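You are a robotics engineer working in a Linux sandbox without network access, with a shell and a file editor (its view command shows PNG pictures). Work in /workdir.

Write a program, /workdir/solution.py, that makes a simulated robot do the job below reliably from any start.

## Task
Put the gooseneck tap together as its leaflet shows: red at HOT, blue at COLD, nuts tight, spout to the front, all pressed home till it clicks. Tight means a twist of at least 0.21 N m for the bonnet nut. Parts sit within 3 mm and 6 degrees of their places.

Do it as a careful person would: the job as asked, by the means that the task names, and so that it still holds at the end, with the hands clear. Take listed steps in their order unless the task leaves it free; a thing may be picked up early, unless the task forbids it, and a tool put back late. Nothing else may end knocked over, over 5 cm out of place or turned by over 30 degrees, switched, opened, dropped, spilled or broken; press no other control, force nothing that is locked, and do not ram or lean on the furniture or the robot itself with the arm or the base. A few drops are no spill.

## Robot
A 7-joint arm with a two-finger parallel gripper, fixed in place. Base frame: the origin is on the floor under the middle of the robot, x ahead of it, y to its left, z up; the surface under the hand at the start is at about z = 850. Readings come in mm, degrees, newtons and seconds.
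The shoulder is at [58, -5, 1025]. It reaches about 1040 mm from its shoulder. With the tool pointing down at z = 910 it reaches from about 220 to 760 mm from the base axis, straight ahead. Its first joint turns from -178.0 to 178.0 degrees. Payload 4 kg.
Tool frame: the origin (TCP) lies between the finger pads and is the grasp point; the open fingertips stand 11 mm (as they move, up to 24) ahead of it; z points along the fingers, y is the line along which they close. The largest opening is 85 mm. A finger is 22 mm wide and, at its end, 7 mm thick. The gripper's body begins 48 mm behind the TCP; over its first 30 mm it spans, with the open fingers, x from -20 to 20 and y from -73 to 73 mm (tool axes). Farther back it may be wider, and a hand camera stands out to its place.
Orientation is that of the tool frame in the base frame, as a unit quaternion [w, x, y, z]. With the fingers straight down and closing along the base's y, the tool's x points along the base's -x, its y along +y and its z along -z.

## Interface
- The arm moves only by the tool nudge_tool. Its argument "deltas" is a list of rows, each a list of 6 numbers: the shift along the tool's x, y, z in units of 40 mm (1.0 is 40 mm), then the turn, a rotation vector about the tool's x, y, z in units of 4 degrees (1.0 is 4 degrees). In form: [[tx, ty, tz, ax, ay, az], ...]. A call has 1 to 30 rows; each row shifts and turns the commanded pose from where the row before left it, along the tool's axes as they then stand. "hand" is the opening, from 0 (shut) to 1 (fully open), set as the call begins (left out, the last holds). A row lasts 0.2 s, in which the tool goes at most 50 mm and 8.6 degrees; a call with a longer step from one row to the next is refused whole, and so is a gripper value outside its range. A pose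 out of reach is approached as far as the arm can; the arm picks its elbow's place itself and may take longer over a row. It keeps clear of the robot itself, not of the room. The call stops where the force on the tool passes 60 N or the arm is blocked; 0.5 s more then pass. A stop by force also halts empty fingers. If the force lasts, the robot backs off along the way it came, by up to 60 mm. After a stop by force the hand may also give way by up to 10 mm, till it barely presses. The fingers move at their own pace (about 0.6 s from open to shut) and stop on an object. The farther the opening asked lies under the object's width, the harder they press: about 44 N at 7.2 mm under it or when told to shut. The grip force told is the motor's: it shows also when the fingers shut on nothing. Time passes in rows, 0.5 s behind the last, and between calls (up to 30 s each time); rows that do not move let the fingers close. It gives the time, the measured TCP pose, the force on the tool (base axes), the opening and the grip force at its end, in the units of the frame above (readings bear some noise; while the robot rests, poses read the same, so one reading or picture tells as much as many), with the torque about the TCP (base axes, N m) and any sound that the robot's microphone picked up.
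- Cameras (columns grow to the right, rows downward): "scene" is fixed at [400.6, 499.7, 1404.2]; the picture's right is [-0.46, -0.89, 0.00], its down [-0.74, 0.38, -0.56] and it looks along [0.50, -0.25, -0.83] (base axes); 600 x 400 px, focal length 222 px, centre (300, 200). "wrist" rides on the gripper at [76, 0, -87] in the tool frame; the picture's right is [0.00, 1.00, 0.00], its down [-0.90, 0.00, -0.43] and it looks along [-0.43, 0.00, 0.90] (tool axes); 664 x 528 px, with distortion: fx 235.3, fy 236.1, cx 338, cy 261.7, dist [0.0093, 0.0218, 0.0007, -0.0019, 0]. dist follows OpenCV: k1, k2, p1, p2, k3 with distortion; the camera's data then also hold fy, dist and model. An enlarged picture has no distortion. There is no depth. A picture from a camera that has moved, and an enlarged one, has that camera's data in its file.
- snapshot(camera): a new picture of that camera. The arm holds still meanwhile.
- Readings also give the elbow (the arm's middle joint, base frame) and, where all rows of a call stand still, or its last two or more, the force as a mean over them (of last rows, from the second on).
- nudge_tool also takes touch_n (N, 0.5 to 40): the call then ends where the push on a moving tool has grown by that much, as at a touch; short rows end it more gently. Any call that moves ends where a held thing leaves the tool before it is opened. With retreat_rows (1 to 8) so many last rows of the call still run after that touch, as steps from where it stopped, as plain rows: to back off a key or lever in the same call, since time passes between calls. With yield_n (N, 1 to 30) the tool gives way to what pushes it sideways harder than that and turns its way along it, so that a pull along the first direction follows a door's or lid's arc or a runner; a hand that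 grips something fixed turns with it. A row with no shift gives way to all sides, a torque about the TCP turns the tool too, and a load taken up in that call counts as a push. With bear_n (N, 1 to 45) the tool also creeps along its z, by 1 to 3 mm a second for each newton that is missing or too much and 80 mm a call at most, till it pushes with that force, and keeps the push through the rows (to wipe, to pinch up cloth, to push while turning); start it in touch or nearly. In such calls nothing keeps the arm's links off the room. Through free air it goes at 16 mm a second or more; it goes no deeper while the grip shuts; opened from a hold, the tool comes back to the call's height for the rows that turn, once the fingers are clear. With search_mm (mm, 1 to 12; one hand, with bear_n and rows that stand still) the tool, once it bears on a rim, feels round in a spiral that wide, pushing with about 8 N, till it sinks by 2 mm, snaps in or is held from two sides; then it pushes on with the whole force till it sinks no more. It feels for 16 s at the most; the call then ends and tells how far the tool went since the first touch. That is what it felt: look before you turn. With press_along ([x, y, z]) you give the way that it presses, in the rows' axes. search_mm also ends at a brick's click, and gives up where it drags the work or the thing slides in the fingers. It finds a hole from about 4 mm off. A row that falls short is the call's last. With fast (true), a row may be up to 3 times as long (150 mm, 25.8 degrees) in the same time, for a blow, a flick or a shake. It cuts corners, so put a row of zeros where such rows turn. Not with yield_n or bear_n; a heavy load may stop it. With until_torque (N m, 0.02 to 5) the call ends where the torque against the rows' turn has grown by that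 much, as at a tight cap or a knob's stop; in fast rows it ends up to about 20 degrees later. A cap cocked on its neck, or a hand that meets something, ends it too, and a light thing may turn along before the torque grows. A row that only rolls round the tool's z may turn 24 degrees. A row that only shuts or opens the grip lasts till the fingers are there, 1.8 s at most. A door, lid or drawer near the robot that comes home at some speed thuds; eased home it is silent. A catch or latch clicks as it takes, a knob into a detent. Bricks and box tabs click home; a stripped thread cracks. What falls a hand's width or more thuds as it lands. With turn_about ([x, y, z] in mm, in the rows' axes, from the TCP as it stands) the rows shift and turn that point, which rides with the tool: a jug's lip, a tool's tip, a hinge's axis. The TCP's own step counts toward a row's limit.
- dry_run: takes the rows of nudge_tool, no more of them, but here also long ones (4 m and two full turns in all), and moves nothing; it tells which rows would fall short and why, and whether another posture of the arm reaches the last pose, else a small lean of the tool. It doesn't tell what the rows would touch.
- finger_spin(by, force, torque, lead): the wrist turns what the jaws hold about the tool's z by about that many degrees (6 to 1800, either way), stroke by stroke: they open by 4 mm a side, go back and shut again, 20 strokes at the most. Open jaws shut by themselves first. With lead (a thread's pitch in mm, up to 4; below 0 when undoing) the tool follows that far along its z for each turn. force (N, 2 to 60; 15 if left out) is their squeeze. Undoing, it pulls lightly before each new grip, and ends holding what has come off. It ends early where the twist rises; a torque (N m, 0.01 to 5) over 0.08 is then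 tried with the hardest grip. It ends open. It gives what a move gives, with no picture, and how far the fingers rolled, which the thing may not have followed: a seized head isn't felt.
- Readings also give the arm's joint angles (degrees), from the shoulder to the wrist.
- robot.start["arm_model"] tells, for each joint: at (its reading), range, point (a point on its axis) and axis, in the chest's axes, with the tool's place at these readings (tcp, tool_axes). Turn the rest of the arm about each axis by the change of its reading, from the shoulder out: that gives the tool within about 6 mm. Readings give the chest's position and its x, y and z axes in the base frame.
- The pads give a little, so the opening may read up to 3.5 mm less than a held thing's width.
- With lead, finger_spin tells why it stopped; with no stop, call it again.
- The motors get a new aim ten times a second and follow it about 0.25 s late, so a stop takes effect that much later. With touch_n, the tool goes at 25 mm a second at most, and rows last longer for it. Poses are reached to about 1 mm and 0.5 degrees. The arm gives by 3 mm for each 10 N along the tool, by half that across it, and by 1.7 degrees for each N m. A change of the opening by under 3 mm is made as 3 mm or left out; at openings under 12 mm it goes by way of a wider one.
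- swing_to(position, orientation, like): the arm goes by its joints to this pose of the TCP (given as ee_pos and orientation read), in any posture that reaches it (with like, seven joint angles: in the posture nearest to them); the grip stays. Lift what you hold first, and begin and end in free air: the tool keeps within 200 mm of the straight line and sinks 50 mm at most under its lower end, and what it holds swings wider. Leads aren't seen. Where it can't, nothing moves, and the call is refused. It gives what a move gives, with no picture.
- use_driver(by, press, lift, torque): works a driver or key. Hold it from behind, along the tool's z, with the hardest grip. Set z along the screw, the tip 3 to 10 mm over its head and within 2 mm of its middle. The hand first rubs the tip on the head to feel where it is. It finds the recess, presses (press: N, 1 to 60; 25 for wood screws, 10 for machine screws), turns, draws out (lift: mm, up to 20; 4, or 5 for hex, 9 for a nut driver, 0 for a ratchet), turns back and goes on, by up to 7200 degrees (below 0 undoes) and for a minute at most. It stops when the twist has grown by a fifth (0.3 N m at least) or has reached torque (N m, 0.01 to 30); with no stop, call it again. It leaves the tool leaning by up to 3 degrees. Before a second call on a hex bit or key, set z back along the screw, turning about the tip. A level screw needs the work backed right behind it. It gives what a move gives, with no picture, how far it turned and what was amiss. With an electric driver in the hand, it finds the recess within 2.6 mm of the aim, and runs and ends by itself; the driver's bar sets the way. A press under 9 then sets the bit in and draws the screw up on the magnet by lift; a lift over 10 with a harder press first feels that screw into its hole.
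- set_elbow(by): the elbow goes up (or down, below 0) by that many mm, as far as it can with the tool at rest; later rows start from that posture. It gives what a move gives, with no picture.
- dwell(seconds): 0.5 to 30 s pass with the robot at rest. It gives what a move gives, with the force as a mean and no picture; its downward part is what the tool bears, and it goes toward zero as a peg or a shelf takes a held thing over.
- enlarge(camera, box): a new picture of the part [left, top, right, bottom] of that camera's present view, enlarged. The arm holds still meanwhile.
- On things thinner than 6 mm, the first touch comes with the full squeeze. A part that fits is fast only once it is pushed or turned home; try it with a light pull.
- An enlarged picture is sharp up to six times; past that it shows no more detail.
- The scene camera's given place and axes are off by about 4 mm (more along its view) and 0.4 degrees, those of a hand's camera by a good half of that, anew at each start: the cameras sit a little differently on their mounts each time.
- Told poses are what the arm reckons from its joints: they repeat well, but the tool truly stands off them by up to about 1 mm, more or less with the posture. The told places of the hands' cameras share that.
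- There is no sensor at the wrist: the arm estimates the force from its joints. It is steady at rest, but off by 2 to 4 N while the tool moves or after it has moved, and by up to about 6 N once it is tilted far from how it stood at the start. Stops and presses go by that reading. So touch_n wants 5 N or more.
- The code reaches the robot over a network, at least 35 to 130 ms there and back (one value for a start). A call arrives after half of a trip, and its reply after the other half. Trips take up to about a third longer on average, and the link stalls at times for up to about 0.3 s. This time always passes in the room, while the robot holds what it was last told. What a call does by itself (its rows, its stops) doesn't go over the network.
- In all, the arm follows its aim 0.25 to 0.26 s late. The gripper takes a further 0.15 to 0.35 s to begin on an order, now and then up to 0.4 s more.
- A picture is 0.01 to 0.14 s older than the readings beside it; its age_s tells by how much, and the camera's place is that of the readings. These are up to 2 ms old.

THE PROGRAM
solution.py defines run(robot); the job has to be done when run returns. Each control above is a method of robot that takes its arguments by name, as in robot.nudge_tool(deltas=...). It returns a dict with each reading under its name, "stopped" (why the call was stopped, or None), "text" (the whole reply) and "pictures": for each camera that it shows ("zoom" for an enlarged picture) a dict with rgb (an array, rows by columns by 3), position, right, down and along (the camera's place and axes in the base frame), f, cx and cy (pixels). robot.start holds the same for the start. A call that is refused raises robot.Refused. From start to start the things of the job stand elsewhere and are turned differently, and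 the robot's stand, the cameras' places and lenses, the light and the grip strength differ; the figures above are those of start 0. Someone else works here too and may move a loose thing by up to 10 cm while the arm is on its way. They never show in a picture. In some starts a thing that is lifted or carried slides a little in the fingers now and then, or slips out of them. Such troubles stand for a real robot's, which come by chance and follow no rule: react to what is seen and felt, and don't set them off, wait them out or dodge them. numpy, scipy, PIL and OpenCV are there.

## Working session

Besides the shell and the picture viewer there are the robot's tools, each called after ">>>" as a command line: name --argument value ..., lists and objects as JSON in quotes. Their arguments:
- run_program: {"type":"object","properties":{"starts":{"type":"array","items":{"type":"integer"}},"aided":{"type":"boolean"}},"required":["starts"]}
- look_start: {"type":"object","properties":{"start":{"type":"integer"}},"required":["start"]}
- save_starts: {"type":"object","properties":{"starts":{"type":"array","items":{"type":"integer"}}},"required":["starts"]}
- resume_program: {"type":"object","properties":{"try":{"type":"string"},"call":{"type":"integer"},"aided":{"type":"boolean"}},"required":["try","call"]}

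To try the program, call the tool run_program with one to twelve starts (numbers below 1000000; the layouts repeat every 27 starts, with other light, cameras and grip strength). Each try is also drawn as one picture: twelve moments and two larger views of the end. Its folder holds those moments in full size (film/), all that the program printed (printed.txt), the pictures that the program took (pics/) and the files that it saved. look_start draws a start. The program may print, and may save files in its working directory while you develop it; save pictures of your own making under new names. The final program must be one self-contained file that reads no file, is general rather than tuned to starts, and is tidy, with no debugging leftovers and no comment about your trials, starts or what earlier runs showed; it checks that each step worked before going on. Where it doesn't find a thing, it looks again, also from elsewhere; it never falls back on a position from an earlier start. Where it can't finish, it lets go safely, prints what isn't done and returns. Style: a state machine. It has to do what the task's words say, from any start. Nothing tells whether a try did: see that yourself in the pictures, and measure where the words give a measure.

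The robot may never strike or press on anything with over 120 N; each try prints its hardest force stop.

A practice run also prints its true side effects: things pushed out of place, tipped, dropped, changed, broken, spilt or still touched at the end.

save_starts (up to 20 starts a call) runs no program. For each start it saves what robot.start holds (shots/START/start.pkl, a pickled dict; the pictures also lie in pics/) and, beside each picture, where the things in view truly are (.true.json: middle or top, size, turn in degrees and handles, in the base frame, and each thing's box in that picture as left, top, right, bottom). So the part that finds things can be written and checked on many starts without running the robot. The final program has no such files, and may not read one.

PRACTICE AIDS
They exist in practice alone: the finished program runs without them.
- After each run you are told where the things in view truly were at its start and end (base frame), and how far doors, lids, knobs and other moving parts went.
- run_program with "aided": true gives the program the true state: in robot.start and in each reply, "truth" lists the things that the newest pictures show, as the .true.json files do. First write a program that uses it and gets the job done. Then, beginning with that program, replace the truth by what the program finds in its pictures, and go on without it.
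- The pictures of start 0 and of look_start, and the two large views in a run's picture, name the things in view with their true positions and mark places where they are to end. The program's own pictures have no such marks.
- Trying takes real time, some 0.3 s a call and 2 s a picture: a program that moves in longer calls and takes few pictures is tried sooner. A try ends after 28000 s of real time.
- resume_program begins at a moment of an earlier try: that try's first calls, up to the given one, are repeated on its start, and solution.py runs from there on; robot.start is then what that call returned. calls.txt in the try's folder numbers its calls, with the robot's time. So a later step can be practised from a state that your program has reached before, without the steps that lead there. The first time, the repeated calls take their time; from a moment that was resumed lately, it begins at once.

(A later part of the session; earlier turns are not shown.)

```bash
cd /workdir; cat src/a_geometry.py src/b_models.py
```

```text
"""Assembles the gooseneck tap in the order of its leaflet.

Parts are found by fitting their edges in pictures of the hand camera, carried on paths that are
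checked against a model of the bench, and pressed or screwed home by feel. The job itself is the
state machine in class Job. Lengths are in mm, angles in degrees and forces in newtons.
"""
import collections
import enum
import functools
import itertools
from dataclasses import dataclass

import cv2
import numpy as np
from scipy.optimize import least_squares
from scipy.spatial import cKDTree
from scipy.spatial.transform import Rotation

# ---------------------------------------------------------------------------------------------
# Geometry
# ---------------------------------------------------------------------------------------------

X_AXIS, Y_AXIS, UP = np.eye(3)


def norm(v):
    return np.linalg.norm(v, axis=-1)


def unit(v):
    v = np.asarray(v, float)
    return v / np.maximum(norm(v), 1e-9)[..., None]


def rot(vector):
    return Rotation.from_rotvec(np.array(vector, float), degrees=True).as_matrix()


def rotvec(R):
    return Rotation.from_matrix(R).as_rotvec(degrees=True)


def wrap(angle, period=360):
    return (angle + period / 2) % period - period / 2


def heading(v):
    return np.degrees(np.arctan2(v[1], v[0]))


def level(angle):
    """The horizontal unit vector(s) at that heading."""
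    a = np.radians(angle)
    return np.stack([np.cos(a), np.sin(a), 0 * a], -1)


def angle_between(a, b):
    return np.degrees(np.arccos(np.clip(unit(a) @ unit(b), -1, 1)))


def rotation_onto(a, b):
    """The least rotation that takes direction a to direction b."""
    axis = np.cross(a, b)
    return rot(unit(axis if norm(axis) > 1e-9 else X_AXIS) * angle_between(a, b))


def pointing_down(yaw, pitch=0):
    """Tool axes with the fingers down, then pitched toward the heading `yaw`."""
    return rot(UP * yaw) @ rot(-Y_AXIS * pitch) @ np.diag([-1., 1., -1.])


def disc(radius, step):
    """A horizontal grid of shifts within a radius."""
    ticks = np.arange(-int(radius / step), int(radius / step) + 1) * step
    grid = np.array([(x, y, 0.) for x in ticks for y in ticks])
    return grid[norm(grid) <= radius + 1e-6]


class Pose:
    def __init__(self, p=(0, 0, 0), R=np.eye(3)):
        self.p, self.R = np.array(p, float), R

    def __matmul__(self, other):
        if isinstance(other, Pose):
            return Pose(self.p + self.R @ other.p, self.R @ other.R)
        return np.asarray(other) @ self.R.T + self.p

    def local(self, points):
        return (points - self.p) @ self.R

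    def inverse(self):
        return Pose(-self.p @ self.R, self.R.T)

    def shifted(self, v):
        return Pose(self.p + v, self.R)

    def turned(self, R, about=None):
        about = self.p if about is None else about
        return Pose(about + R @ (self.p - about), R @ self.R)

    @property
    def axis(self):
        return self.R[:, 2]

    @property
    def yaw(self):
        return heading(self.R[:, 1]) - 90

    @property
    def tilt(self):
        return angle_between(self.axis, UP)


def spun(angle, p=(0, 0, 0)):
    return Pose(p, rot(UP * angle))


def polyline(corners, spacing=1.5):
    """Points along straight edges, with their tangents."""
    points, tangents = [], []
    for a, b in zip(np.array(corners[:-1], float), np.array(corners[1:], float)):
        n = max(1, int(norm(b - a) / spacing))
        points.append(a + (b - a) * ((np.arange(n) + .5) / n)[:, None])
        tangents.append(np.tile(unit(b - a), (n, 1)))
    return np.vstack(points), np.vstack(tangents)


def joined(curves):
    curves = list(curves) + [(np.zeros((0, 3)), np.zeros((0, 3)))]
    return np.vstack([c[0] for c in curves]), np.vstack([c[1] for c in curves])


class Box:
    """A box that hides and obstructs, but has no edges to be matched."""

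    def __init__(self, xs, ys, zs, frame=Pose()):
        spans = np.sort(np.array([xs, ys, zs], float))
        self.half = (spans[:, 1] - spans[:, 0]) / 2
        self.frame = frame @ Pose(spans.mean(1))
        self.corners = self.frame @ (np.array(list(itertools.product((-1, 1), repeat=3))) * self.half)
        self.paint = None

    def contains(self, points):
        return (np.abs(self.frame.local(points)) < self.half).all(-1)

    def edges(self, eye):
        return []

    def surface(self, spacing):
        ticks = [np.linspace(-h, h, int(2 * h / spacing / 1.5) + 2) for h in self.half]
        grid = np.stack(np.meshgrid(*ticks), -1).reshape(-1, 3)
        return self.frame @ grid[(np.abs(grid) > self.half - 1e-6).any(1)]


class Turned:
    """A solid of revolution, or a prism of `sides` flats, given by its (radius, height) profile.

    The profile runs up the outside and on into the bore. `rims` are the indices of its corners
    that show as edges."""
    CELL = 0.1

    def __init__(self, profile, rims=(), at=(0, 0, 0), axis=UP, sides=0, paint=None):
        self.profile = np.array(profile, float)
        self.frame = Pose(at, rotation_onto(UP, unit(axis)))
        self.sides, self.paint = sides, paint
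        self.foot = self.profile[:, 1].min() - 1
        outline = [(-1, profile[0][1])] + list(profile) + [(-1, profile[-1][1])]
        outline = np.round((np.array(outline) - (0, self.foot)) / self.CELL).astype(np.int32)
        section = cv2.fillPoly(np.zeros(outline.max(0)[::-1] + 10, np.uint8), [outline], 1)
        self.section = cv2.erode(section, np.ones((5, 5), np.uint8)) > 0
        self.creases = [self.ring(*profile[i]) for i in rims]
        if sides:
            (r, low), (_, high) = profile[0], profile[1]
            self.creases += [polyline([c + UP * low, c + UP * high]) for c in self.polygon(r)[1:]]

    def polygon(self, r):
        return level((np.arange(self.sides + 1) + .5) * 360 / self.sides) * r / np.cos(np.pi / self.sides)

    def ring(self, r, h, spacing=1.2):
        if self.sides:
            return polyline(self.polygon(r) + UP * h, spacing)
        angles = np.linspace(0, 360, max(8, int(2 * np.pi * r / spacing)), endpoint=False)
        return level(angles) * r + UP * h, level(angles + 90)

    def contains(self, points):
        q = self.frame.local(points)
        if self.sides:
            r = (q @ level(np.arange(self.sides) * 360 / self.sides).T).max(-1)
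        else:
            r = np.hypot(q[..., 0], q[..., 1])
        rows, columns = self.section.shape
        return self.section[np.clip((q[..., 2] - self.foot) / self.CELL, 0, rows - 1).astype(int),
                            np.minimum(r / self.CELL, columns - 1).astype(int)]

    def edges(self, eye):
        """Creases, and the outlines of the walls as they are seen from `eye`."""
        curves, eye = list(self.creases), self.frame.local(eye)
        for (r0, h0), (r1, h1) in zip(self.profile[:-1], self.profile[1:]):
            if h1 - h0 < 3 or self.sides:
                continue
            cosine = (r0 + (r1 - r0) / (h1 - h0) * (eye[2] - h0)) / max(norm(eye[:2]), 1e-6)
            if abs(cosine) < 0.97:
                for side in (-1, 1):
                    out = level(heading(eye) + side * np.degrees(np.arccos(cosine)))
                    curves.append(polyline([out * r0 + UP * h0, out * r1 + UP * h1]))
        return [(self.frame @ p, t @ self.frame.R.T) for p, t in curves]

    def surface(self, spacing):
        rings = [self.ring(r, h, spacing)[0] for r, h in self.profile]
        for a, b in zip(self.profile[:-1], self.profile[1:]):
            steps = np.linspace(a, b, int(norm(b - a) / spacing) + 2)[1:-1]
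            rings += [self.ring(r, h, spacing)[0] for r, h in steps]
        return self.frame @ np.vstack(rings)


class Shape:
    """A rigid thing made of solids, with further edges given as lines."""

    def __init__(self, solids, lines=(), spacing=4):
        self.solids, self.lines = solids, list(lines)
        self.paint = next((s.paint for s in solids if s.paint), None)
        self.surface = np.vstack([s.surface(spacing) for s in solids])
        self.middle = (self.surface.min(0) + self.surface.max(0)) / 2
        self.radius = norm(self.surface - self.middle).max()

    def contains(self, points):
        return np.any([s.contains(points) for s in self.solids], 0)

    def edges(self, eye):
        return joined(self.lines + [c for s in self.solids for c in s.edges(eye)])


class Placed:
    """A shape at a pose, to serve as one solid of a larger shape."""

    def __init__(self, shape, frame):
        self.shape, self.frame, self.paint = shape, frame, None

    def contains(self, points):
        points = self.frame.local(points)
        inside = norm(points - self.shape.middle) < self.shape.radius + 1
        inside[inside] = self.shape.contains(points[inside])
        return inside

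    def edges(self, eye):
        points, tangents = self.shape.edges(self.frame.local(eye))
        return [(self.frame @ points, tangents @ self.frame.R.T)]

    def surface(self, spacing):
        return self.frame @ self.shape.surface


# ---------------------------------------------------------------------------------------------
# The parts of the tap, and the hand. A part's z axis points up when it is assembled. The tap
# body's x runs from HOT to COLD, and its front is toward -y.
# ---------------------------------------------------------------------------------------------

SEAT_SPACING = 51
GUIDE_OFFSET = 20.5
TABLE_HEIGHT = 850
TRAY_FLOOR, TRAY_RIM = 5, 8


def body_shape():
    seat = [(15, 40), (15, 58), (12.4, 58), (12.4, 70), (9.7, 70), (9.7, 42)]
    solids = [Turned(seat, (3, 4), at=(side * SEAT_SPACING, 0, 0)) for side in (-1, 1)]
    solids += [Turned([(14, 40), (14, 64), (9.4, 64), (8.4, 63), (8.4, 42)], (1, 3)),
               Turned([(5.9, 40), (5.9, 66), (3.9, 66), (2.7, 65), (2.7, 42)], (1, 3), at=(0, GUIDE_OFFSET, 0)),
               Box((-95, 95), (-45, 45), (0, 27.5)), Box((-70, 60), (-25, 25), (27.5, 39))]
    plate = [polyline([(-64, y, 40), (50, y, 40)], 3) for y in (-26, 26)] + [polyline([(-78, -12, 40), (-78, 12, 40)], 3)]
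    block = polyline([(-95, -45, 28), (95, -45, 28), (95, 45, 28), (-95, 45, 28), (-95, -45, 28)], 6)
    return Shape(solids, plate + [block])


def cartridge_shape(colour):
    lugs = [Turned([(1.7, 8.7), (1.7, 12.1)], (1,), at=(0, 0, 27.2), axis=side * Y_AXIS, sides=4, paint=colour)
            for side in (-1, 1)]
    return Shape([Turned([(8, 0), (9, 1), (9, 7.8), (9, 18.8), (9, 30.8)], (1, 2, 3, 4), paint=colour),
                  Turned([(4, 30.8), (4, 60.9), (2.9, 62)], (1, 2))] + lugs)


def handle_shape():
    arm = [(3.8, 9), (3.4, 18.3), (4.5, 21), (4.5, 24.7), (3.3, 27.6)]
    hub = Turned([(4.2, 13), (4.2, 0), (9.5, 0), (9.5, 24), (6.5, 24), (5.4, 23), (5.4, 18)], (1, 2, 3, 4, 5), paint="metal")
    return Shape([hub] + [Turned(arm, (2,), (0, 0, 12.7), level(a), paint="metal") for a in (0., 90., 180., 270.)])


def spout_shape():
    bend = [np.array([0, 34.2 * (np.cos(a) - 1), 97 + 34.2 * np.sin(a)]) for a in np.linspace(0, np.pi, 10)]
    solids = [Turned([(8, 0), (8, 22), (13, 22), (13, 27), (10.6, 30), (7.4, 30), (7.4, 97)], (3, 4)),
              Turned([(9.4, 78.6), (9.4, 90.6), (7.4, 90.6), (7.4, 97)], (0, 1), at=(0, -68.4, 0))]
    return Shape(solids + [Turned([(7.4, 0), (7.4, norm(b - a))], at=a, axis=b - a, paint="metal")
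                           for a, b in zip(bend[:-1], bend[1:])])


def button_shape(colour):
    return Shape([Turned([(4.1, 0), (4.9, 1), (4.9, 6), (9, 6), (9, 13.5), (7.5, 15)], (0, 3, 4, 5), paint=colour)])


def leaflet_shape():
    """A board on a stand. It faces -x, and its origin is the middle of its foot."""
    board = Pose((0, 0, 0), rot(Y_AXIS * 30))
    outline = [board @ corner for corner in ((0, -210, 0), (0, -210, 305), (0, 210, 305), (0, 210, 0), (0, -210, 0))]
    return Shape([Box((0.5, 8), (-210, 210), (0, 305), board)], [polyline(outline, 10)], spacing=10)


BODY = body_shape()
NUT = Shape([Turned([(15, 0), (15, 10.7)], (0, 1), sides=6),
             Turned([(14.8, 10.7), (14.8, 14.3), (5, 14.3), (5, 10.8)], (1, 2), paint="metal")],
            [Turned([(12.5, 0), (12.5, 1)]).ring(12.5, 0)])
BELL = Shape([Turned([(4.8, 42), (9, 42), (19.5, 31), (19.5, 0), (23.2, 0), (23.2, 2.9), (21.7, 5), (21.7, 32.4), (10.9, 45),
                      (4.8, 45), (4.8, 42)], (3, 4, 7, 8, 9), paint="metal")])
ROD = Shape([Turned([(2.2, 0), (2.2, 59.6), (7, 61), (7, 75.7), (5, 77.8)], (3, 4), paint="metal")])
HANDLE, SPOUT = handle_shape(), spout_shape()
LEAFLET = leaflet_shape()


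ALL_ROUND = tuple(range(0, 360, 20))


@dataclass(eq=False)
class Kind:
    """What is known of a kind of part. Heights are along its own axis."""
    name: str
    shape: Shape
    period: int                  # the least turn about its axis that leaves it the same; 0 if it is round
    tumbles: tuple = ()          # the tilts and rolls at which it can come to rest, other than upright
    releases: tuple = ()         # the tilts at which it may be let go, to settle upright or on its side
    seat: float = 0              # the height of its origin in the assembled tap
    entry: float = 0             # how far over that it first reaches its seat
    engaged: float = 0           # and how far over it, it is surely past all rims
    seatings: tuple = ALL_ROUND  # the turns at which it goes in
    width: float = 0             # between the fingers
    grip: tuple = (0, 0)         # the heights between which the fingers may touch it
    sides: tuple = ALL_ROUND     # the headings of the hand that grip it well
    spare_sides: tuple = ()      # and those that will do when it lies on its side
    press: float = 0             # the force that brings it home
    clicks: bool = False
    play: float = 0              # how far its top may lean off the axis of its seat
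    flat_top: bool = False       # whether the fingertips can press it home
    holder: Shape = None         # what it stands in, on its tray
    sidestep: float = 0          # how far to the front it has to come down, to pass the rod's knob

    def rests(self):
        """The poses in which it can rest on a floor at zero, upright first."""
        poses = [Pose((0, 0, 0), rot(Y_AXIS * tilt) @ rot(UP * roll)) for tilt, roll in ((0, 0),) + self.tumbles]
        return [pose.shifted(-UP * (pose @ self.shape.surface)[:, 2].min()) for pose in poses]

    def headings(self, rest, step):
        """The rest, turned to all headings that look different."""
        period = 360 if 1 < rest.tilt < 179 else self.period
        count = max(1, int(period / step))
        return [spun(k * period / count) @ rest for k in range(count)]


def cartridge_kind(name, colour):
    return Kind(name, cartridge_shape(colour), 180, ((90, 0),), (0,), seat=42, entry=28, engaged=25,
                seatings=(0, 180), width=7.8, grip=(38, 61), press=28, flat_top=True)


def button_kind(name, colour):
    return Kind(name, button_shape(colour), 0, ((90, 0), (180, 0)), (0, 90), seat=108, entry=6, engaged=3.5,
                width=18, grip=(7.3, 13.5), press=25, clicks=True, flat_top=True)


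BODY_KIND = Kind("tap body", BODY, 360)
HOT_CARTRIDGE, COLD_CARTRIDGE = cartridge_kind("hot cartridge", "red"), cartridge_kind("cold cartridge", "blue")
HOT_BUTTON, COLD_BUTTON = button_kind("hot button", "red"), button_kind("cold button", "blue")
NUT_KIND = Kind("bonnet nut", NUT, 60, ((90, 0), (180, 0)), (0, 25, 45, 90), seat=62, entry=42, engaged=11,
                width=30, grip=(1.5, 10.5), sides=tuple(range(30, 360, 60)), spare_sides=tuple(range(0, 360, 60)))
BELL_KIND = Kind("bell cover", BELL, 0, ((92, 0), (131, 0), (180, 0)), (0, 20, 90), seat=42, entry=62, engaged=5,
                 width=43.9, grip=(10, 32), press=20, play=1)
ROD_KIND = Kind("pull rod", ROD, 0, ((94.5, 0),), seat=42, entry=24, engaged=15,
                width=14, grip=(61.5, 75.5), press=15, play=4.5,
                holder=Shape([Turned([(6, 0), (6, 22), (2.6, 22), (2.6, 1)], (0, 1))]))
SPOUT_KIND = Kind("spout", SPOUT, 360, ((93, 0), (93, 180)), seat=42, entry=22, engaged=16,
                  seatings=(0,), width=14.9, grip=(78, 100), sides=(90, 270), spare_sides=(0, 180),
                  press=45, clicks=True, sidestep=6,
                  holder=Shape([Turned([(11, 0), (11, 21), (8.5, 21), (8.5, 1)])]))
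HANDLE_KIND = Kind("cross handle", HANDLE, 90, ((40, 45), (145, 45), (180, 0)), (0, 35, 68), seat=90, entry=14, engaged=9,
                   seatings=(0, 90, 180, 270), width=34.8, grip=(3, 17), sides=(45, 135, 225, 315), press=30,
                   clicks=True, flat_top=True)

HOT, COLD, CENTRE, GUIDE = (-SEAT_SPACING, 0), (SEAT_SPACING, 0), (0, 0), (0, GUIDE_OFFSET)
STEPS = [(HOT_CARTRIDGE, HOT), (COLD_CARTRIDGE, COLD), (NUT_KIND, HOT), (NUT_KIND, COLD),
         (BELL_KIND, HOT), (BELL_KIND, COLD), (ROD_KIND, GUIDE), (SPOUT_KIND, CENTRE),
         (HANDLE_KIND, HOT), (HANDLE_KIND, COLD), (HOT_BUTTON, HOT), (COLD_BUTTON, COLD)]

MOUNT = Pose((76, 0, -86.5), np.array([[0, 1, 0], [-.90032, 0, -.43523], [-.43523, 0, .90032]]).T)
FULL_OPENING = 85
PAD_HALF_WIDTH = 11


def fingertip(opening):
    """How far the fingertips stand ahead of the TCP; they move on an arc."""
    return np.sqrt(57.5 ** 2 - (opening / 2 - 5.7) ** 2) - 33


class Hand:
    """The gripper, its camera and the wrist as boxes in the tool frame."""

    def __init__(self, opening):
        w, tip = opening / 2, fingertip(opening)
        self.solids = [Box((-20, 20), (-38, 38), (-80, -48)), Box((-38, 38), (-38, 38), (-140, -76)),
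                       Box((-58, -30), (-17, 17), (-135, -98)), Box((-47, 47), (-47, 47), (-355, -136)),
                       Box((-22, 22), (-22, 22), (-25, 1), MOUNT),
                       Box((30, 85), (-12, 12), (-135, -98)), Box((40, 100), (-47, 47), (-185, -140))]
        for s in (-1, 1):
            self.solids += [Box((-11, 11), (s * w, s * (w + 7.5)), (tip - 38, tip)),
                            Box((-8, 8), (s * w, s * (w + 16)), (tip - 38, tip - 7)),
                            Box((-14, 14), (s * w, s * (w + 24)), (tip - 55, tip - 32)),
                            Box((-20, 20), (s * w, s * min(w + 34, 73)), (-80, tip - 44)),
                            Box((-14, 14), (s * 30, s * 70), (-92, tip - 64))]
        self.corners = np.vstack([b.corners for b in self.solids])
        self.axes = np.hstack([b.frame.R for b in self.solids])
        self.centres = np.hstack([b.frame.p @ b.frame.R for b in self.solids])
        self.halves = np.hstack([b.half for b in self.solids])
        self.middle, self.radius = np.zeros(3), 120

    def contains(self, points):
        return np.any([b.contains(points) for b in self.solids], 0)

    def distance(self, points):
        """The least distance of these points from the hand; below zero inside of it."""
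        if not len(points):
            return np.inf
        beyond = (np.abs(points @ self.axes - self.centres) - self.halves).reshape(-1, 3)
        worst = np.maximum(np.maximum(beyond[:, 0], beyond[:, 1]), beyond[:, 2])
        least = worst.min()
        return least if least <= 0 else norm(np.maximum(beyond[worst <= least * 1.74], 0)).min()


@functools.lru_cache(None)
def hand_at(opening):
    return Hand(opening)
```

```bash
cd /workdir; cat src/c_vision.py src/d_arm.py
```

```text
# ---------------------------------------------------------------------------------------------
# Vision: edges of a shape are matched with edges in pictures
# ---------------------------------------------------------------------------------------------

def told_pose(picture):
    axes = np.array([picture["right"], picture["down"], picture["along"]]).T
    return Pose(picture["position"], Rotation.from_matrix(axes).as_matrix())


class View:
    """An undistorted picture with the pose of its camera. `screens` are the hand and its load, as (shape, pose)."""

    def __init__(self, picture, camera, screens=()):
        self.rgb, self.f = picture["rgb"], picture["f"]
        self.centre = np.array([picture["cx"], picture["cy"]])
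        self.size = np.array(self.rgb.shape[1::-1])
        self.camera, self.screens = camera, list(screens)
        self.image = np.sqrt(self.rgb.astype(np.float32) * 255)
        self.smooth = cv2.GaussianBlur(self.image, (0, 0), 1.0)
        self.fields = {}

    def project(self, points):
        q = self.camera.local(points)
        return self.centre + self.f * q[..., :2] / np.maximum(q[..., 2:], 1)

    def on_level(self, pixels, z):
        """Where the rays through these pixels meet the height z."""
        flat = (np.asarray(pixels, float) - self.centre) / self.f
        rays = np.concatenate([flat, np.ones_like(flat[..., :1])], -1) @ self.camera.R.T
        return self.camera.p + rays * (z - self.camera.p[2]) / np.minimum(rays[..., 2:], -1e-3)

    def inside(self, pixels, margin=4):
        u, v = pixels[..., 0], pixels[..., 1]
        return (u > margin) & (v > margin) & (u < self.size[0] - 1 - margin) & (v < self.size[1] - 1 - margin)

    def pixels_per_mm(self, point):
        return self.f / max(self.camera.local(point)[2], 1)

    @staticmethod
    def sample(image, pixels):
        flat = pixels.reshape(-1, 2).astype(np.float32)
        padded = np.pad(flat, ((0, 1024 - len(flat) % 1024), (0, 0))).reshape(-1, 1024, 2)
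        values = cv2.remap(image, padded, None, cv2.INTER_LINEAR, borderMode=cv2.BORDER_REPLICATE)
        return values.reshape(padded.size // 2, -1)[:len(flat)].reshape(pixels.shape[:-1] + image.shape[2:])

    def field(self, blur):
        """The doubled direction of the edges at each pixel, near unit length on a clear edge."""
        blur = 2 ** (round(2 * np.log2(max(blur, 0.7))) / 2)
        if blur not in self.fields:
            image = cv2.GaussianBlur(self.image, (0, 0), blur)
            gx, gy = (cv2.Sobel(image, cv2.CV_32F, *d) * (blur + 0.7) / 8 for d in ((1, 0), (0, 1)))
            xx, yy, xy = (gx * gx).sum(2), (gy * gy).sum(2), (gx * gy).sum(2)
            self.fields[blur] = (np.dstack([xx - yy, 2 * xy]) / (xx + yy + 60)[..., None]).astype(np.float32)
        return self.fields[blur]

    def paints(self):
        """For each paint, how much each pixel looks like it, from 0 to 1."""
        r, g, b = np.log(cv2.GaussianBlur(self.rgb.astype(np.float32), (0, 0), 1.0) + 8).transpose(2, 0, 1)
        return {"red": np.clip((r - g - 0.65 - np.maximum(g - b - 0.3, 0)) / 0.3, 0, 1),
                "blue": np.clip((b - g - 0.22) / 0.12, 0, 1),
                "metal": np.clip((r - b + 0.1) / 0.15, 0, 1)}

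    def paint_near(self, paint):
        if paint not in self.fields:
            self.fields[paint] = cv2.dilate(self.paints[paint], np.ones((int(self.f / 40) + 1,) * 2, np.uint8))
        return self.fields[paint]

    def directions(self, points, tangents):
        pixels = self.project(points)
        return pixels, unit(self.project(points + 0.1 * tangents) - pixels)

    def shows(self, points, things):
        """Which points lie in the picture, hidden neither by the hand nor by `things`; they are on the first of these."""
        seen = self.inside(self.project(points))
        rays = unit(self.camera.p - points)
        steps = np.r_[np.arange(0.8, 12, 1.2), np.arange(12, 50, 2.5), np.arange(50, 150, 5)]
        samples = points[:, None] + rays[:, None] * steps[:, None]
        for shape, pose in things + [s for s in self.screens if s[0] is not things[0][0]]:
            near = seen[:, None] & (norm(samples - pose @ shape.middle) < shape.radius + 1)
            near &= steps < norm(self.camera.p - points)[:, None] - 30
            if near.any():
                seen[np.nonzero(near)[0][shape.contains(pose.local(samples[near]))]] = False
        return seen

    def visible_edges(self, shape, pose, others=()):
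        """Points and tangents, in the shape's own frame, of the edges that this view shows."""
        points, tangents = shape.edges(pose.local(self.camera.p))
        seen = self.shows(pose @ points, [(shape, pose), *others])
        return points[seen], tangents[seen]

    def support(self, points, tangents, shifts, blur):
        """For each shift and each of these edge points: how much the picture has such an edge, and whether it is in it."""
        along = self.directions(points + shifts.mean(0), tangents)[1]
        x, y, z = (np.add.outer(a, b, dtype=np.float32)
                   for a, b in zip((shifts @ self.camera.R).T, self.camera.local(points).T))
        z = self.f / np.maximum(z, 1)
        pixels = np.dstack([x * z + float(self.centre[0]), y * z + float(self.centre[1])])
        found = self.sample(self.field(blur * self.pixels_per_mm(points.mean(0) + shifts.mean(0))), pixels)
        support = found[..., 0] * (along[:, 1] ** 2 - along[:, 0] ** 2) - found[..., 1] * 2 * along.prod(1)
        inside = self.inside(pixels)
        return support * inside, inside

    def nearest_edges(self, points, tangents, reach):
        """Searches across each edge; gives the pixels found, the normals and the edges' weights."""
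        pixels, along = self.directions(points, tangents)
        normals = np.c_[-along[:, 1], along[:, 0]]
        steps = np.arange(-reach - 1.5, reach + 1.6, 0.5)
        across = pixels[:, None] + steps[:, None] * normals[:, None]
        profile = sum(self.sample(self.smooth, across + d * along[:, None]) for d in (-1.5, 0, 1.5)) / 3
        slope, steps = norm(profile[:, 2:] - profile[:, :-2]), steps[2:-2]
        before, here, after = slope[:, :-2], slope[:, 1:-1], slope[:, 2:]
        merit = np.where((here >= before) & (here > after), np.sqrt(here) / (1 + (steps / reach) ** 2), 0)
        best = np.arange(len(points)), merit.argmax(1)
        bend = np.minimum(before[best] - 2 * here[best] + after[best], -1e-6)
        offset = steps[best[1]] + np.clip(0.25 * (before[best] - after[best]) / bend, -0.5, 0.5)
        weight = np.clip((here[best] - 2) / 6, 0, 1) * (merit[best] > 0) * self.inside(pixels)
        return pixels + offset[:, None] * normals, normals, weight


def match(shape, pose, views, shifts, blur, others=(), limit=None):
    """How well the shape fits the views at each shift: about 0 by chance, toward 1 where it is."""
    total, count = np.zeros(len(shifts)), np.zeros(len(shifts))
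    for view in views:
        points, tangents = view.visible_edges(shape, pose, others)
        stride = len(points) // limit + 1 if limit else 1
        if len(points):
            support, inside = view.support(pose @ points[::stride], tangents[::stride] @ pose.R.T, shifts, blur)
            total, count = total + support.sum(1), count + inside.sum(1)
    return total / np.maximum(count, max(0.6 * count.max(), 15))


def quality(shape, pose, views, others=()):
    """How well the shape fits the views just there. Its edges have to fit in all directions, which
    keeps a mere straight line from passing for a long part."""
    total, count = np.zeros(6), np.zeros(6)
    for view in views:
        points, tangents = view.visible_edges(shape, pose, others)
        if len(points):
            points, tangents = pose @ points, tangents @ pose.R.T
            shares = (tangents @ level(np.arange(0, 180, 30)).T) ** 4
            total += view.support(points, tangents, np.zeros((1, 3)), 0.2)[0][0] @ shares
            count += shares.sum(0)
    return min(total.sum() / max(count.sum(), 30), 0.15 + (total / np.maximum(count, 2)).min())


def paint_share(shape, pose, views, others=()):
    """How much of the shape's painted faces has the expected colour in the views; 1 is as much as can be asked."""
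    if not shape.paint:
        return 1.
    values, surface = [], pose @ np.vstack([s.surface(3) for s in shape.solids if s.paint == shape.paint])
    for view in views:
        points = surface[view.shows(surface, [(shape, pose), *others])]
        values += list(view.sample(view.paints[shape.paint], view.project(points)))
    # Glossy faces mirror what is around them, so that only some of them show their own colour.
    return np.mean(values or [0]) / {"red": 0.5, "blue": 0.3, "metal": 0.2}[shape.paint]


def refine(shape, pose, views, spread, others=(), reaches=(1.5, 1, 0.6, 0.4), expected=None, axes=np.eye(3)):
    """Fits the pose to the edges near it. `spread` tells how far it may be from the `expected`
    pose: three lengths along and three angles about the `axes`."""
    expected = expected or pose
    prior = np.kron(np.eye(2), axes.T) / np.array(spread, float)[:, None]
    for reach in reaches:
        rows, errors = [], []
        for view in views:
            points, tangents = view.visible_edges(shape, pose, others)
            if len(points) < 5:
                continue
            points, scale = pose @ points, view.pixels_per_mm(pose @ shape.middle)
            found, normals, weight = view.nearest_edges(points, tangents @ pose.R.T, max(reach * scale, 1.5))
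            pixels = view.project(points)
            slopes = np.stack([((view.project(points + 0.01 * e) - pixels) * normals).sum(1) for e in np.eye(3)], 1)
            slopes *= 100 / scale
            weight = np.sqrt(weight * min(1, 40 / len(points))) / np.hypot(0.1, 0.5 / scale)
            rows.append(np.c_[slopes, np.radians(np.cross(points - pose.p, slopes)), weight])
            errors.append(((found - pixels) * normals).sum(1) / scale)
        if not rows:
            break
        rows, errors, step = np.vstack(rows), np.concatenate(errors), np.zeros(6)
        away = prior @ np.r_[expected.p - pose.p, rotvec(expected.R @ pose.R.T)]
        for width in (0.7 * reach, 0.4 * reach, 0.3 * reach, 0.3 * reach):
            weight = rows[:, 6] / np.hypot(1, (errors - rows[:, :6] @ step) / width)
            step = np.linalg.lstsq(np.vstack([rows[:, :6] * weight[:, None], prior]),
                                   np.r_[errors * weight, away], rcond=None)[0]
        pose = pose.turned(rot(step[3:])).shifted(step[:3])
    return pose


def search(shape, guesses, views, radius, step, others=(), keep=1):
    """The best horizontal shifts of the guessed poses within a radius, as (score, pose)."""
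    shifts, found = disc(radius, step), []
    for guess in guesses:
        scores = match(shape, guess, views, shifts, 0.45 * step, others, limit=150)
        found.append((scores.max(), guess.shifted(shifts[scores.argmax()])))
    return sorted(found, key=lambda f: -f[0])[:keep]


def outline_from_above(shape, pose, limit):
    """Some of the edges that show from straight above, as points and tangents."""
    points, tangents = shape.edges(pose.local(pose @ shape.middle + 350 * UP))
    above = points[:, None] + np.arange(0.8, 60, 1.2)[:, None] * pose.R[2]
    seen = np.nonzero(~shape.contains(above).any(1))[0]
    seen = seen[np.linspace(0, len(seen) - 1, min(limit, len(seen))).astype(int)]
    return pose @ points[seen], tangents[seen] @ pose.R.T


def scan(shape, guesses, views, places, step, count):
    """The `count` likeliest of the guessed poses when moved to any of the places, well apart from each other."""
    found = []
    for guess in guesses:
        points, tangents = outline_from_above(shape, guess, 36 + int(shape.radius / 2))
        total, seen = np.zeros(len(places)), np.zeros(len(places))
        for view in views:
            pixels = view.project(guess @ shape.middle + places)
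            inside = view.inside(pixels, 10)
            seen += inside
            if shape.paint in ("red", "blue"):
                inside[inside] = view.sample(view.paint_near(shape.paint), pixels[inside]) > 0.5
            tiles = (places[:, :2] // 120) @ (1, 100)
            for tile in np.unique(tiles[inside]):
                chosen = inside & (tiles == tile)
                total[chosen] += view.support(points, tangents, places[chosen], 0.5 * step)[0].mean(1)
        scores = total / (seen + 0.4)
        found += [(scores[i], guess.shifted(places[i])) for i in np.argsort(-scores)[:40 * count] if scores[i] > 0.1]
    best = []
    for _, pose in sorted(found, key=lambda f: -f[0]):
        if len(best) < count and all(norm(pose @ shape.middle - other @ shape.middle) > 8
                                     or angle_between(pose.axis, other.axis) > 40 for other in best):
            best.append(pose)
    return best


# ---------------------------------------------------------------------------------------------
# The arm
# ---------------------------------------------------------------------------------------------

class Setback(Exception):
    """A step has not worked; the job looks again and goes on from what it sees."""


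def blend(start, goal, step, turn_step, long_way=False):
    """Poses from just after `start` to `goal`; the turn about the vertical may go the long way round."""
    spin = wrap(goal.yaw - start.yaw)
    spin -= long_way * np.copysign(360, spin)
    rest = rotvec(rot(-UP * spin) @ goal.R @ start.R.T)
    count = int(max(norm(goal.p - start.p) / step, (abs(spin) + norm(rest)) / turn_step)) + 1
    return [Pose(start.p + (goal.p - start.p) * t, rot(UP * spin * t) @ rot(rest * t) @ start.R)
            for t in np.arange(1, count + 1) / count]


class Kinematics:
    """Foretells the joint angles, so that paths stay within reach and clear of the joints' limits."""

    def __init__(self, start):
        model = start["arm_model"]
        chest = Pose(start["chest position"], np.array(start["chest axes"]).T)
        self.at, self.limits = np.array(model["at"]), np.array(model["range"])
        self.limits[3] = 14, 132    # the elbow neither stretched out nor folded onto the arm
        self.points, self.axes = chest @ model["point"], unit(model["axis"] @ chest.R.T)
        self.tool = chest @ Pose(model["tcp"], np.array(model["tool_axes"]).T)

    def forward(self, joints):
        R, shift, points, axes = np.eye(3), np.zeros(3), [], []
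        for turn, point, axis in zip(rot(self.axes * (joints - self.at)[:, None]), self.points, self.axes):
            points.append(R @ point + shift)
            axes.append(R @ axis)
            R, shift = R @ turn, shift + R @ (point - turn @ point)
        return Pose(shift, R) @ self.tool, np.array(points), np.array(axes)

    def solve(self, pose, joints, free=np.ones(7)):
        """The joint angles nearest to the given ones that bring the tool to the pose, or None."""
        for _ in range(25):
            tool, points, axes = self.forward(joints)
            error = np.r_[(pose.p - tool.p) / 300, np.radians(rotvec(pose.R @ tool.R.T))]
            if np.abs(error).max() < 2e-3:
                return joints
            J = np.c_[np.cross(axes, tool.p - points) / 300, axes].T * free
            step = np.degrees(J.T @ np.linalg.solve(J @ J.T + 1e-3 * np.eye(6), error))
            joints = joints + step * min(1, 25 / np.abs(step).max())
        return None

    def margin(self, joints):
        """How many degrees the joints are from their limits."""
        return -np.inf if joints is None else min((joints - self.limits[:, 0]).min(), (self.limits[:, 1] - joints).min())

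    def posture(self, pose):
        """The joint angles at this pose with the elbow up, or None."""
        wrist = pose.p - 310 * pose.axis
        if norm(wrist - self.points[1]) > 735:
            return None
        joints = np.array([heading(wrist), 30, 0, 80, 0, 70, 0.])
        joints[6] = wrap(self.forward(joints)[0].yaw - pose.yaw)
        joints = self.solve(pose, joints, free=np.array([1, 1, 0, 1, 1, 1, 1]))
        return None if joints is None else wrap(joints)

    def track(self, poses, joints):
        """The joint angles after following the poses, or None where the arm could not."""
        least = min(3, self.margin(joints) - 1)
        for pose in poses:
            joints = self.solve(pose, joints)
            if self.margin(joints) < least:
                return None
        return joints


class Arm:
    """Moves the robot through poses, and keeps its latest readings."""

    def __init__(self, robot):
        self.robot, self.kinematics = robot, Kinematics(robot.start)
        self.clicks = 0
        self.read(robot.start)
        self.aim = self.tool

    def read(self, reply):
        w, x, y, z = reply["orientation"]
        self.tool = Pose(reply["ee_pos"], Rotation.from_quat([x, y, z, w]).as_matrix())
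        self.joints, self.opening = np.array(reply["joint angles"]), reply["gripper_width"]
        self.force, self.moment = np.array(reply["contact_force"]), np.array(reply["moment"])
        self.text = reply["text"]
        self.stopped = bool(reply["stopped"]) or "out of reach" in self.text
        self.clicks += any(line.startswith("heard") and ("snap" in line or "click" in line)
                           for line in self.text.splitlines())

    def call(self, control, **arguments):
        self.read(getattr(self.robot, control)(**arguments))
        self.aim = self.tool

    def follow(self, poses, **options):
        """Goes through the poses, one row each; tells whether it came to the end."""
        for first in range(0, len(poses), 30):
            rows, aim = [], self.aim
            for pose in poses[first:first + 30]:
                rows.append(np.r_[aim.local(pose.p) / 40, rotvec(aim.R.T @ pose.R) / 4].tolist())
                aim = pose
            self.call("nudge_tool", deltas=rows, **options)
            if self.stopped:
                return False
            # Rows count from the commanded pose, which friction keeps a little off the measured one.
            if "bear_n" not in options and norm(aim.p - self.tool.p) < 2:
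                self.aim = aim.turned(rot(0.2 * rotvec(self.tool.R @ aim.R.T))).shifted(0.2 * (self.tool.p - aim.p))
        return True

    def move(self, goal, step=20, **options):
        return self.follow(blend(self.aim, goal, step, 6) + [goal], **options)

    def wait(self, rows, **options):
        return self.follow([self.aim] * rows, **options)

    def set_hand(self, opening):
        self.wait(2, hand=float(np.clip(opening / FULL_OPENING, 0, 1)))

    def press(self, force, poses=None, **options):
        """Bears straight down with that force, at rest or through the poses."""
        self.follow(poses or [self.aim] * 4, bear_n=force, press_along=(-self.aim.R[2]).tolist(), **options)

    def raise_elbow(self):
        """The elbow sinks sideways as the arm works; this brings it back to the top."""
        upright = self.kinematics.posture(self.tool)
        if self.kinematics.margin(upright) > 5 and abs(self.joints[2]) > 35:
            self.call("set_elbow", by=200)

    def swing_to(self, tool):
        """Goes to the pose by the joints, into the posture with the elbow up."""
        x, y, z, w = Rotation.from_matrix(tool.R).as_quat().tolist()
        self.call("swing_to", position=tool.p.tolist(), orientation=[w, x, y, z],
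                  like=self.kinematics.posture(tool).tolist())
```

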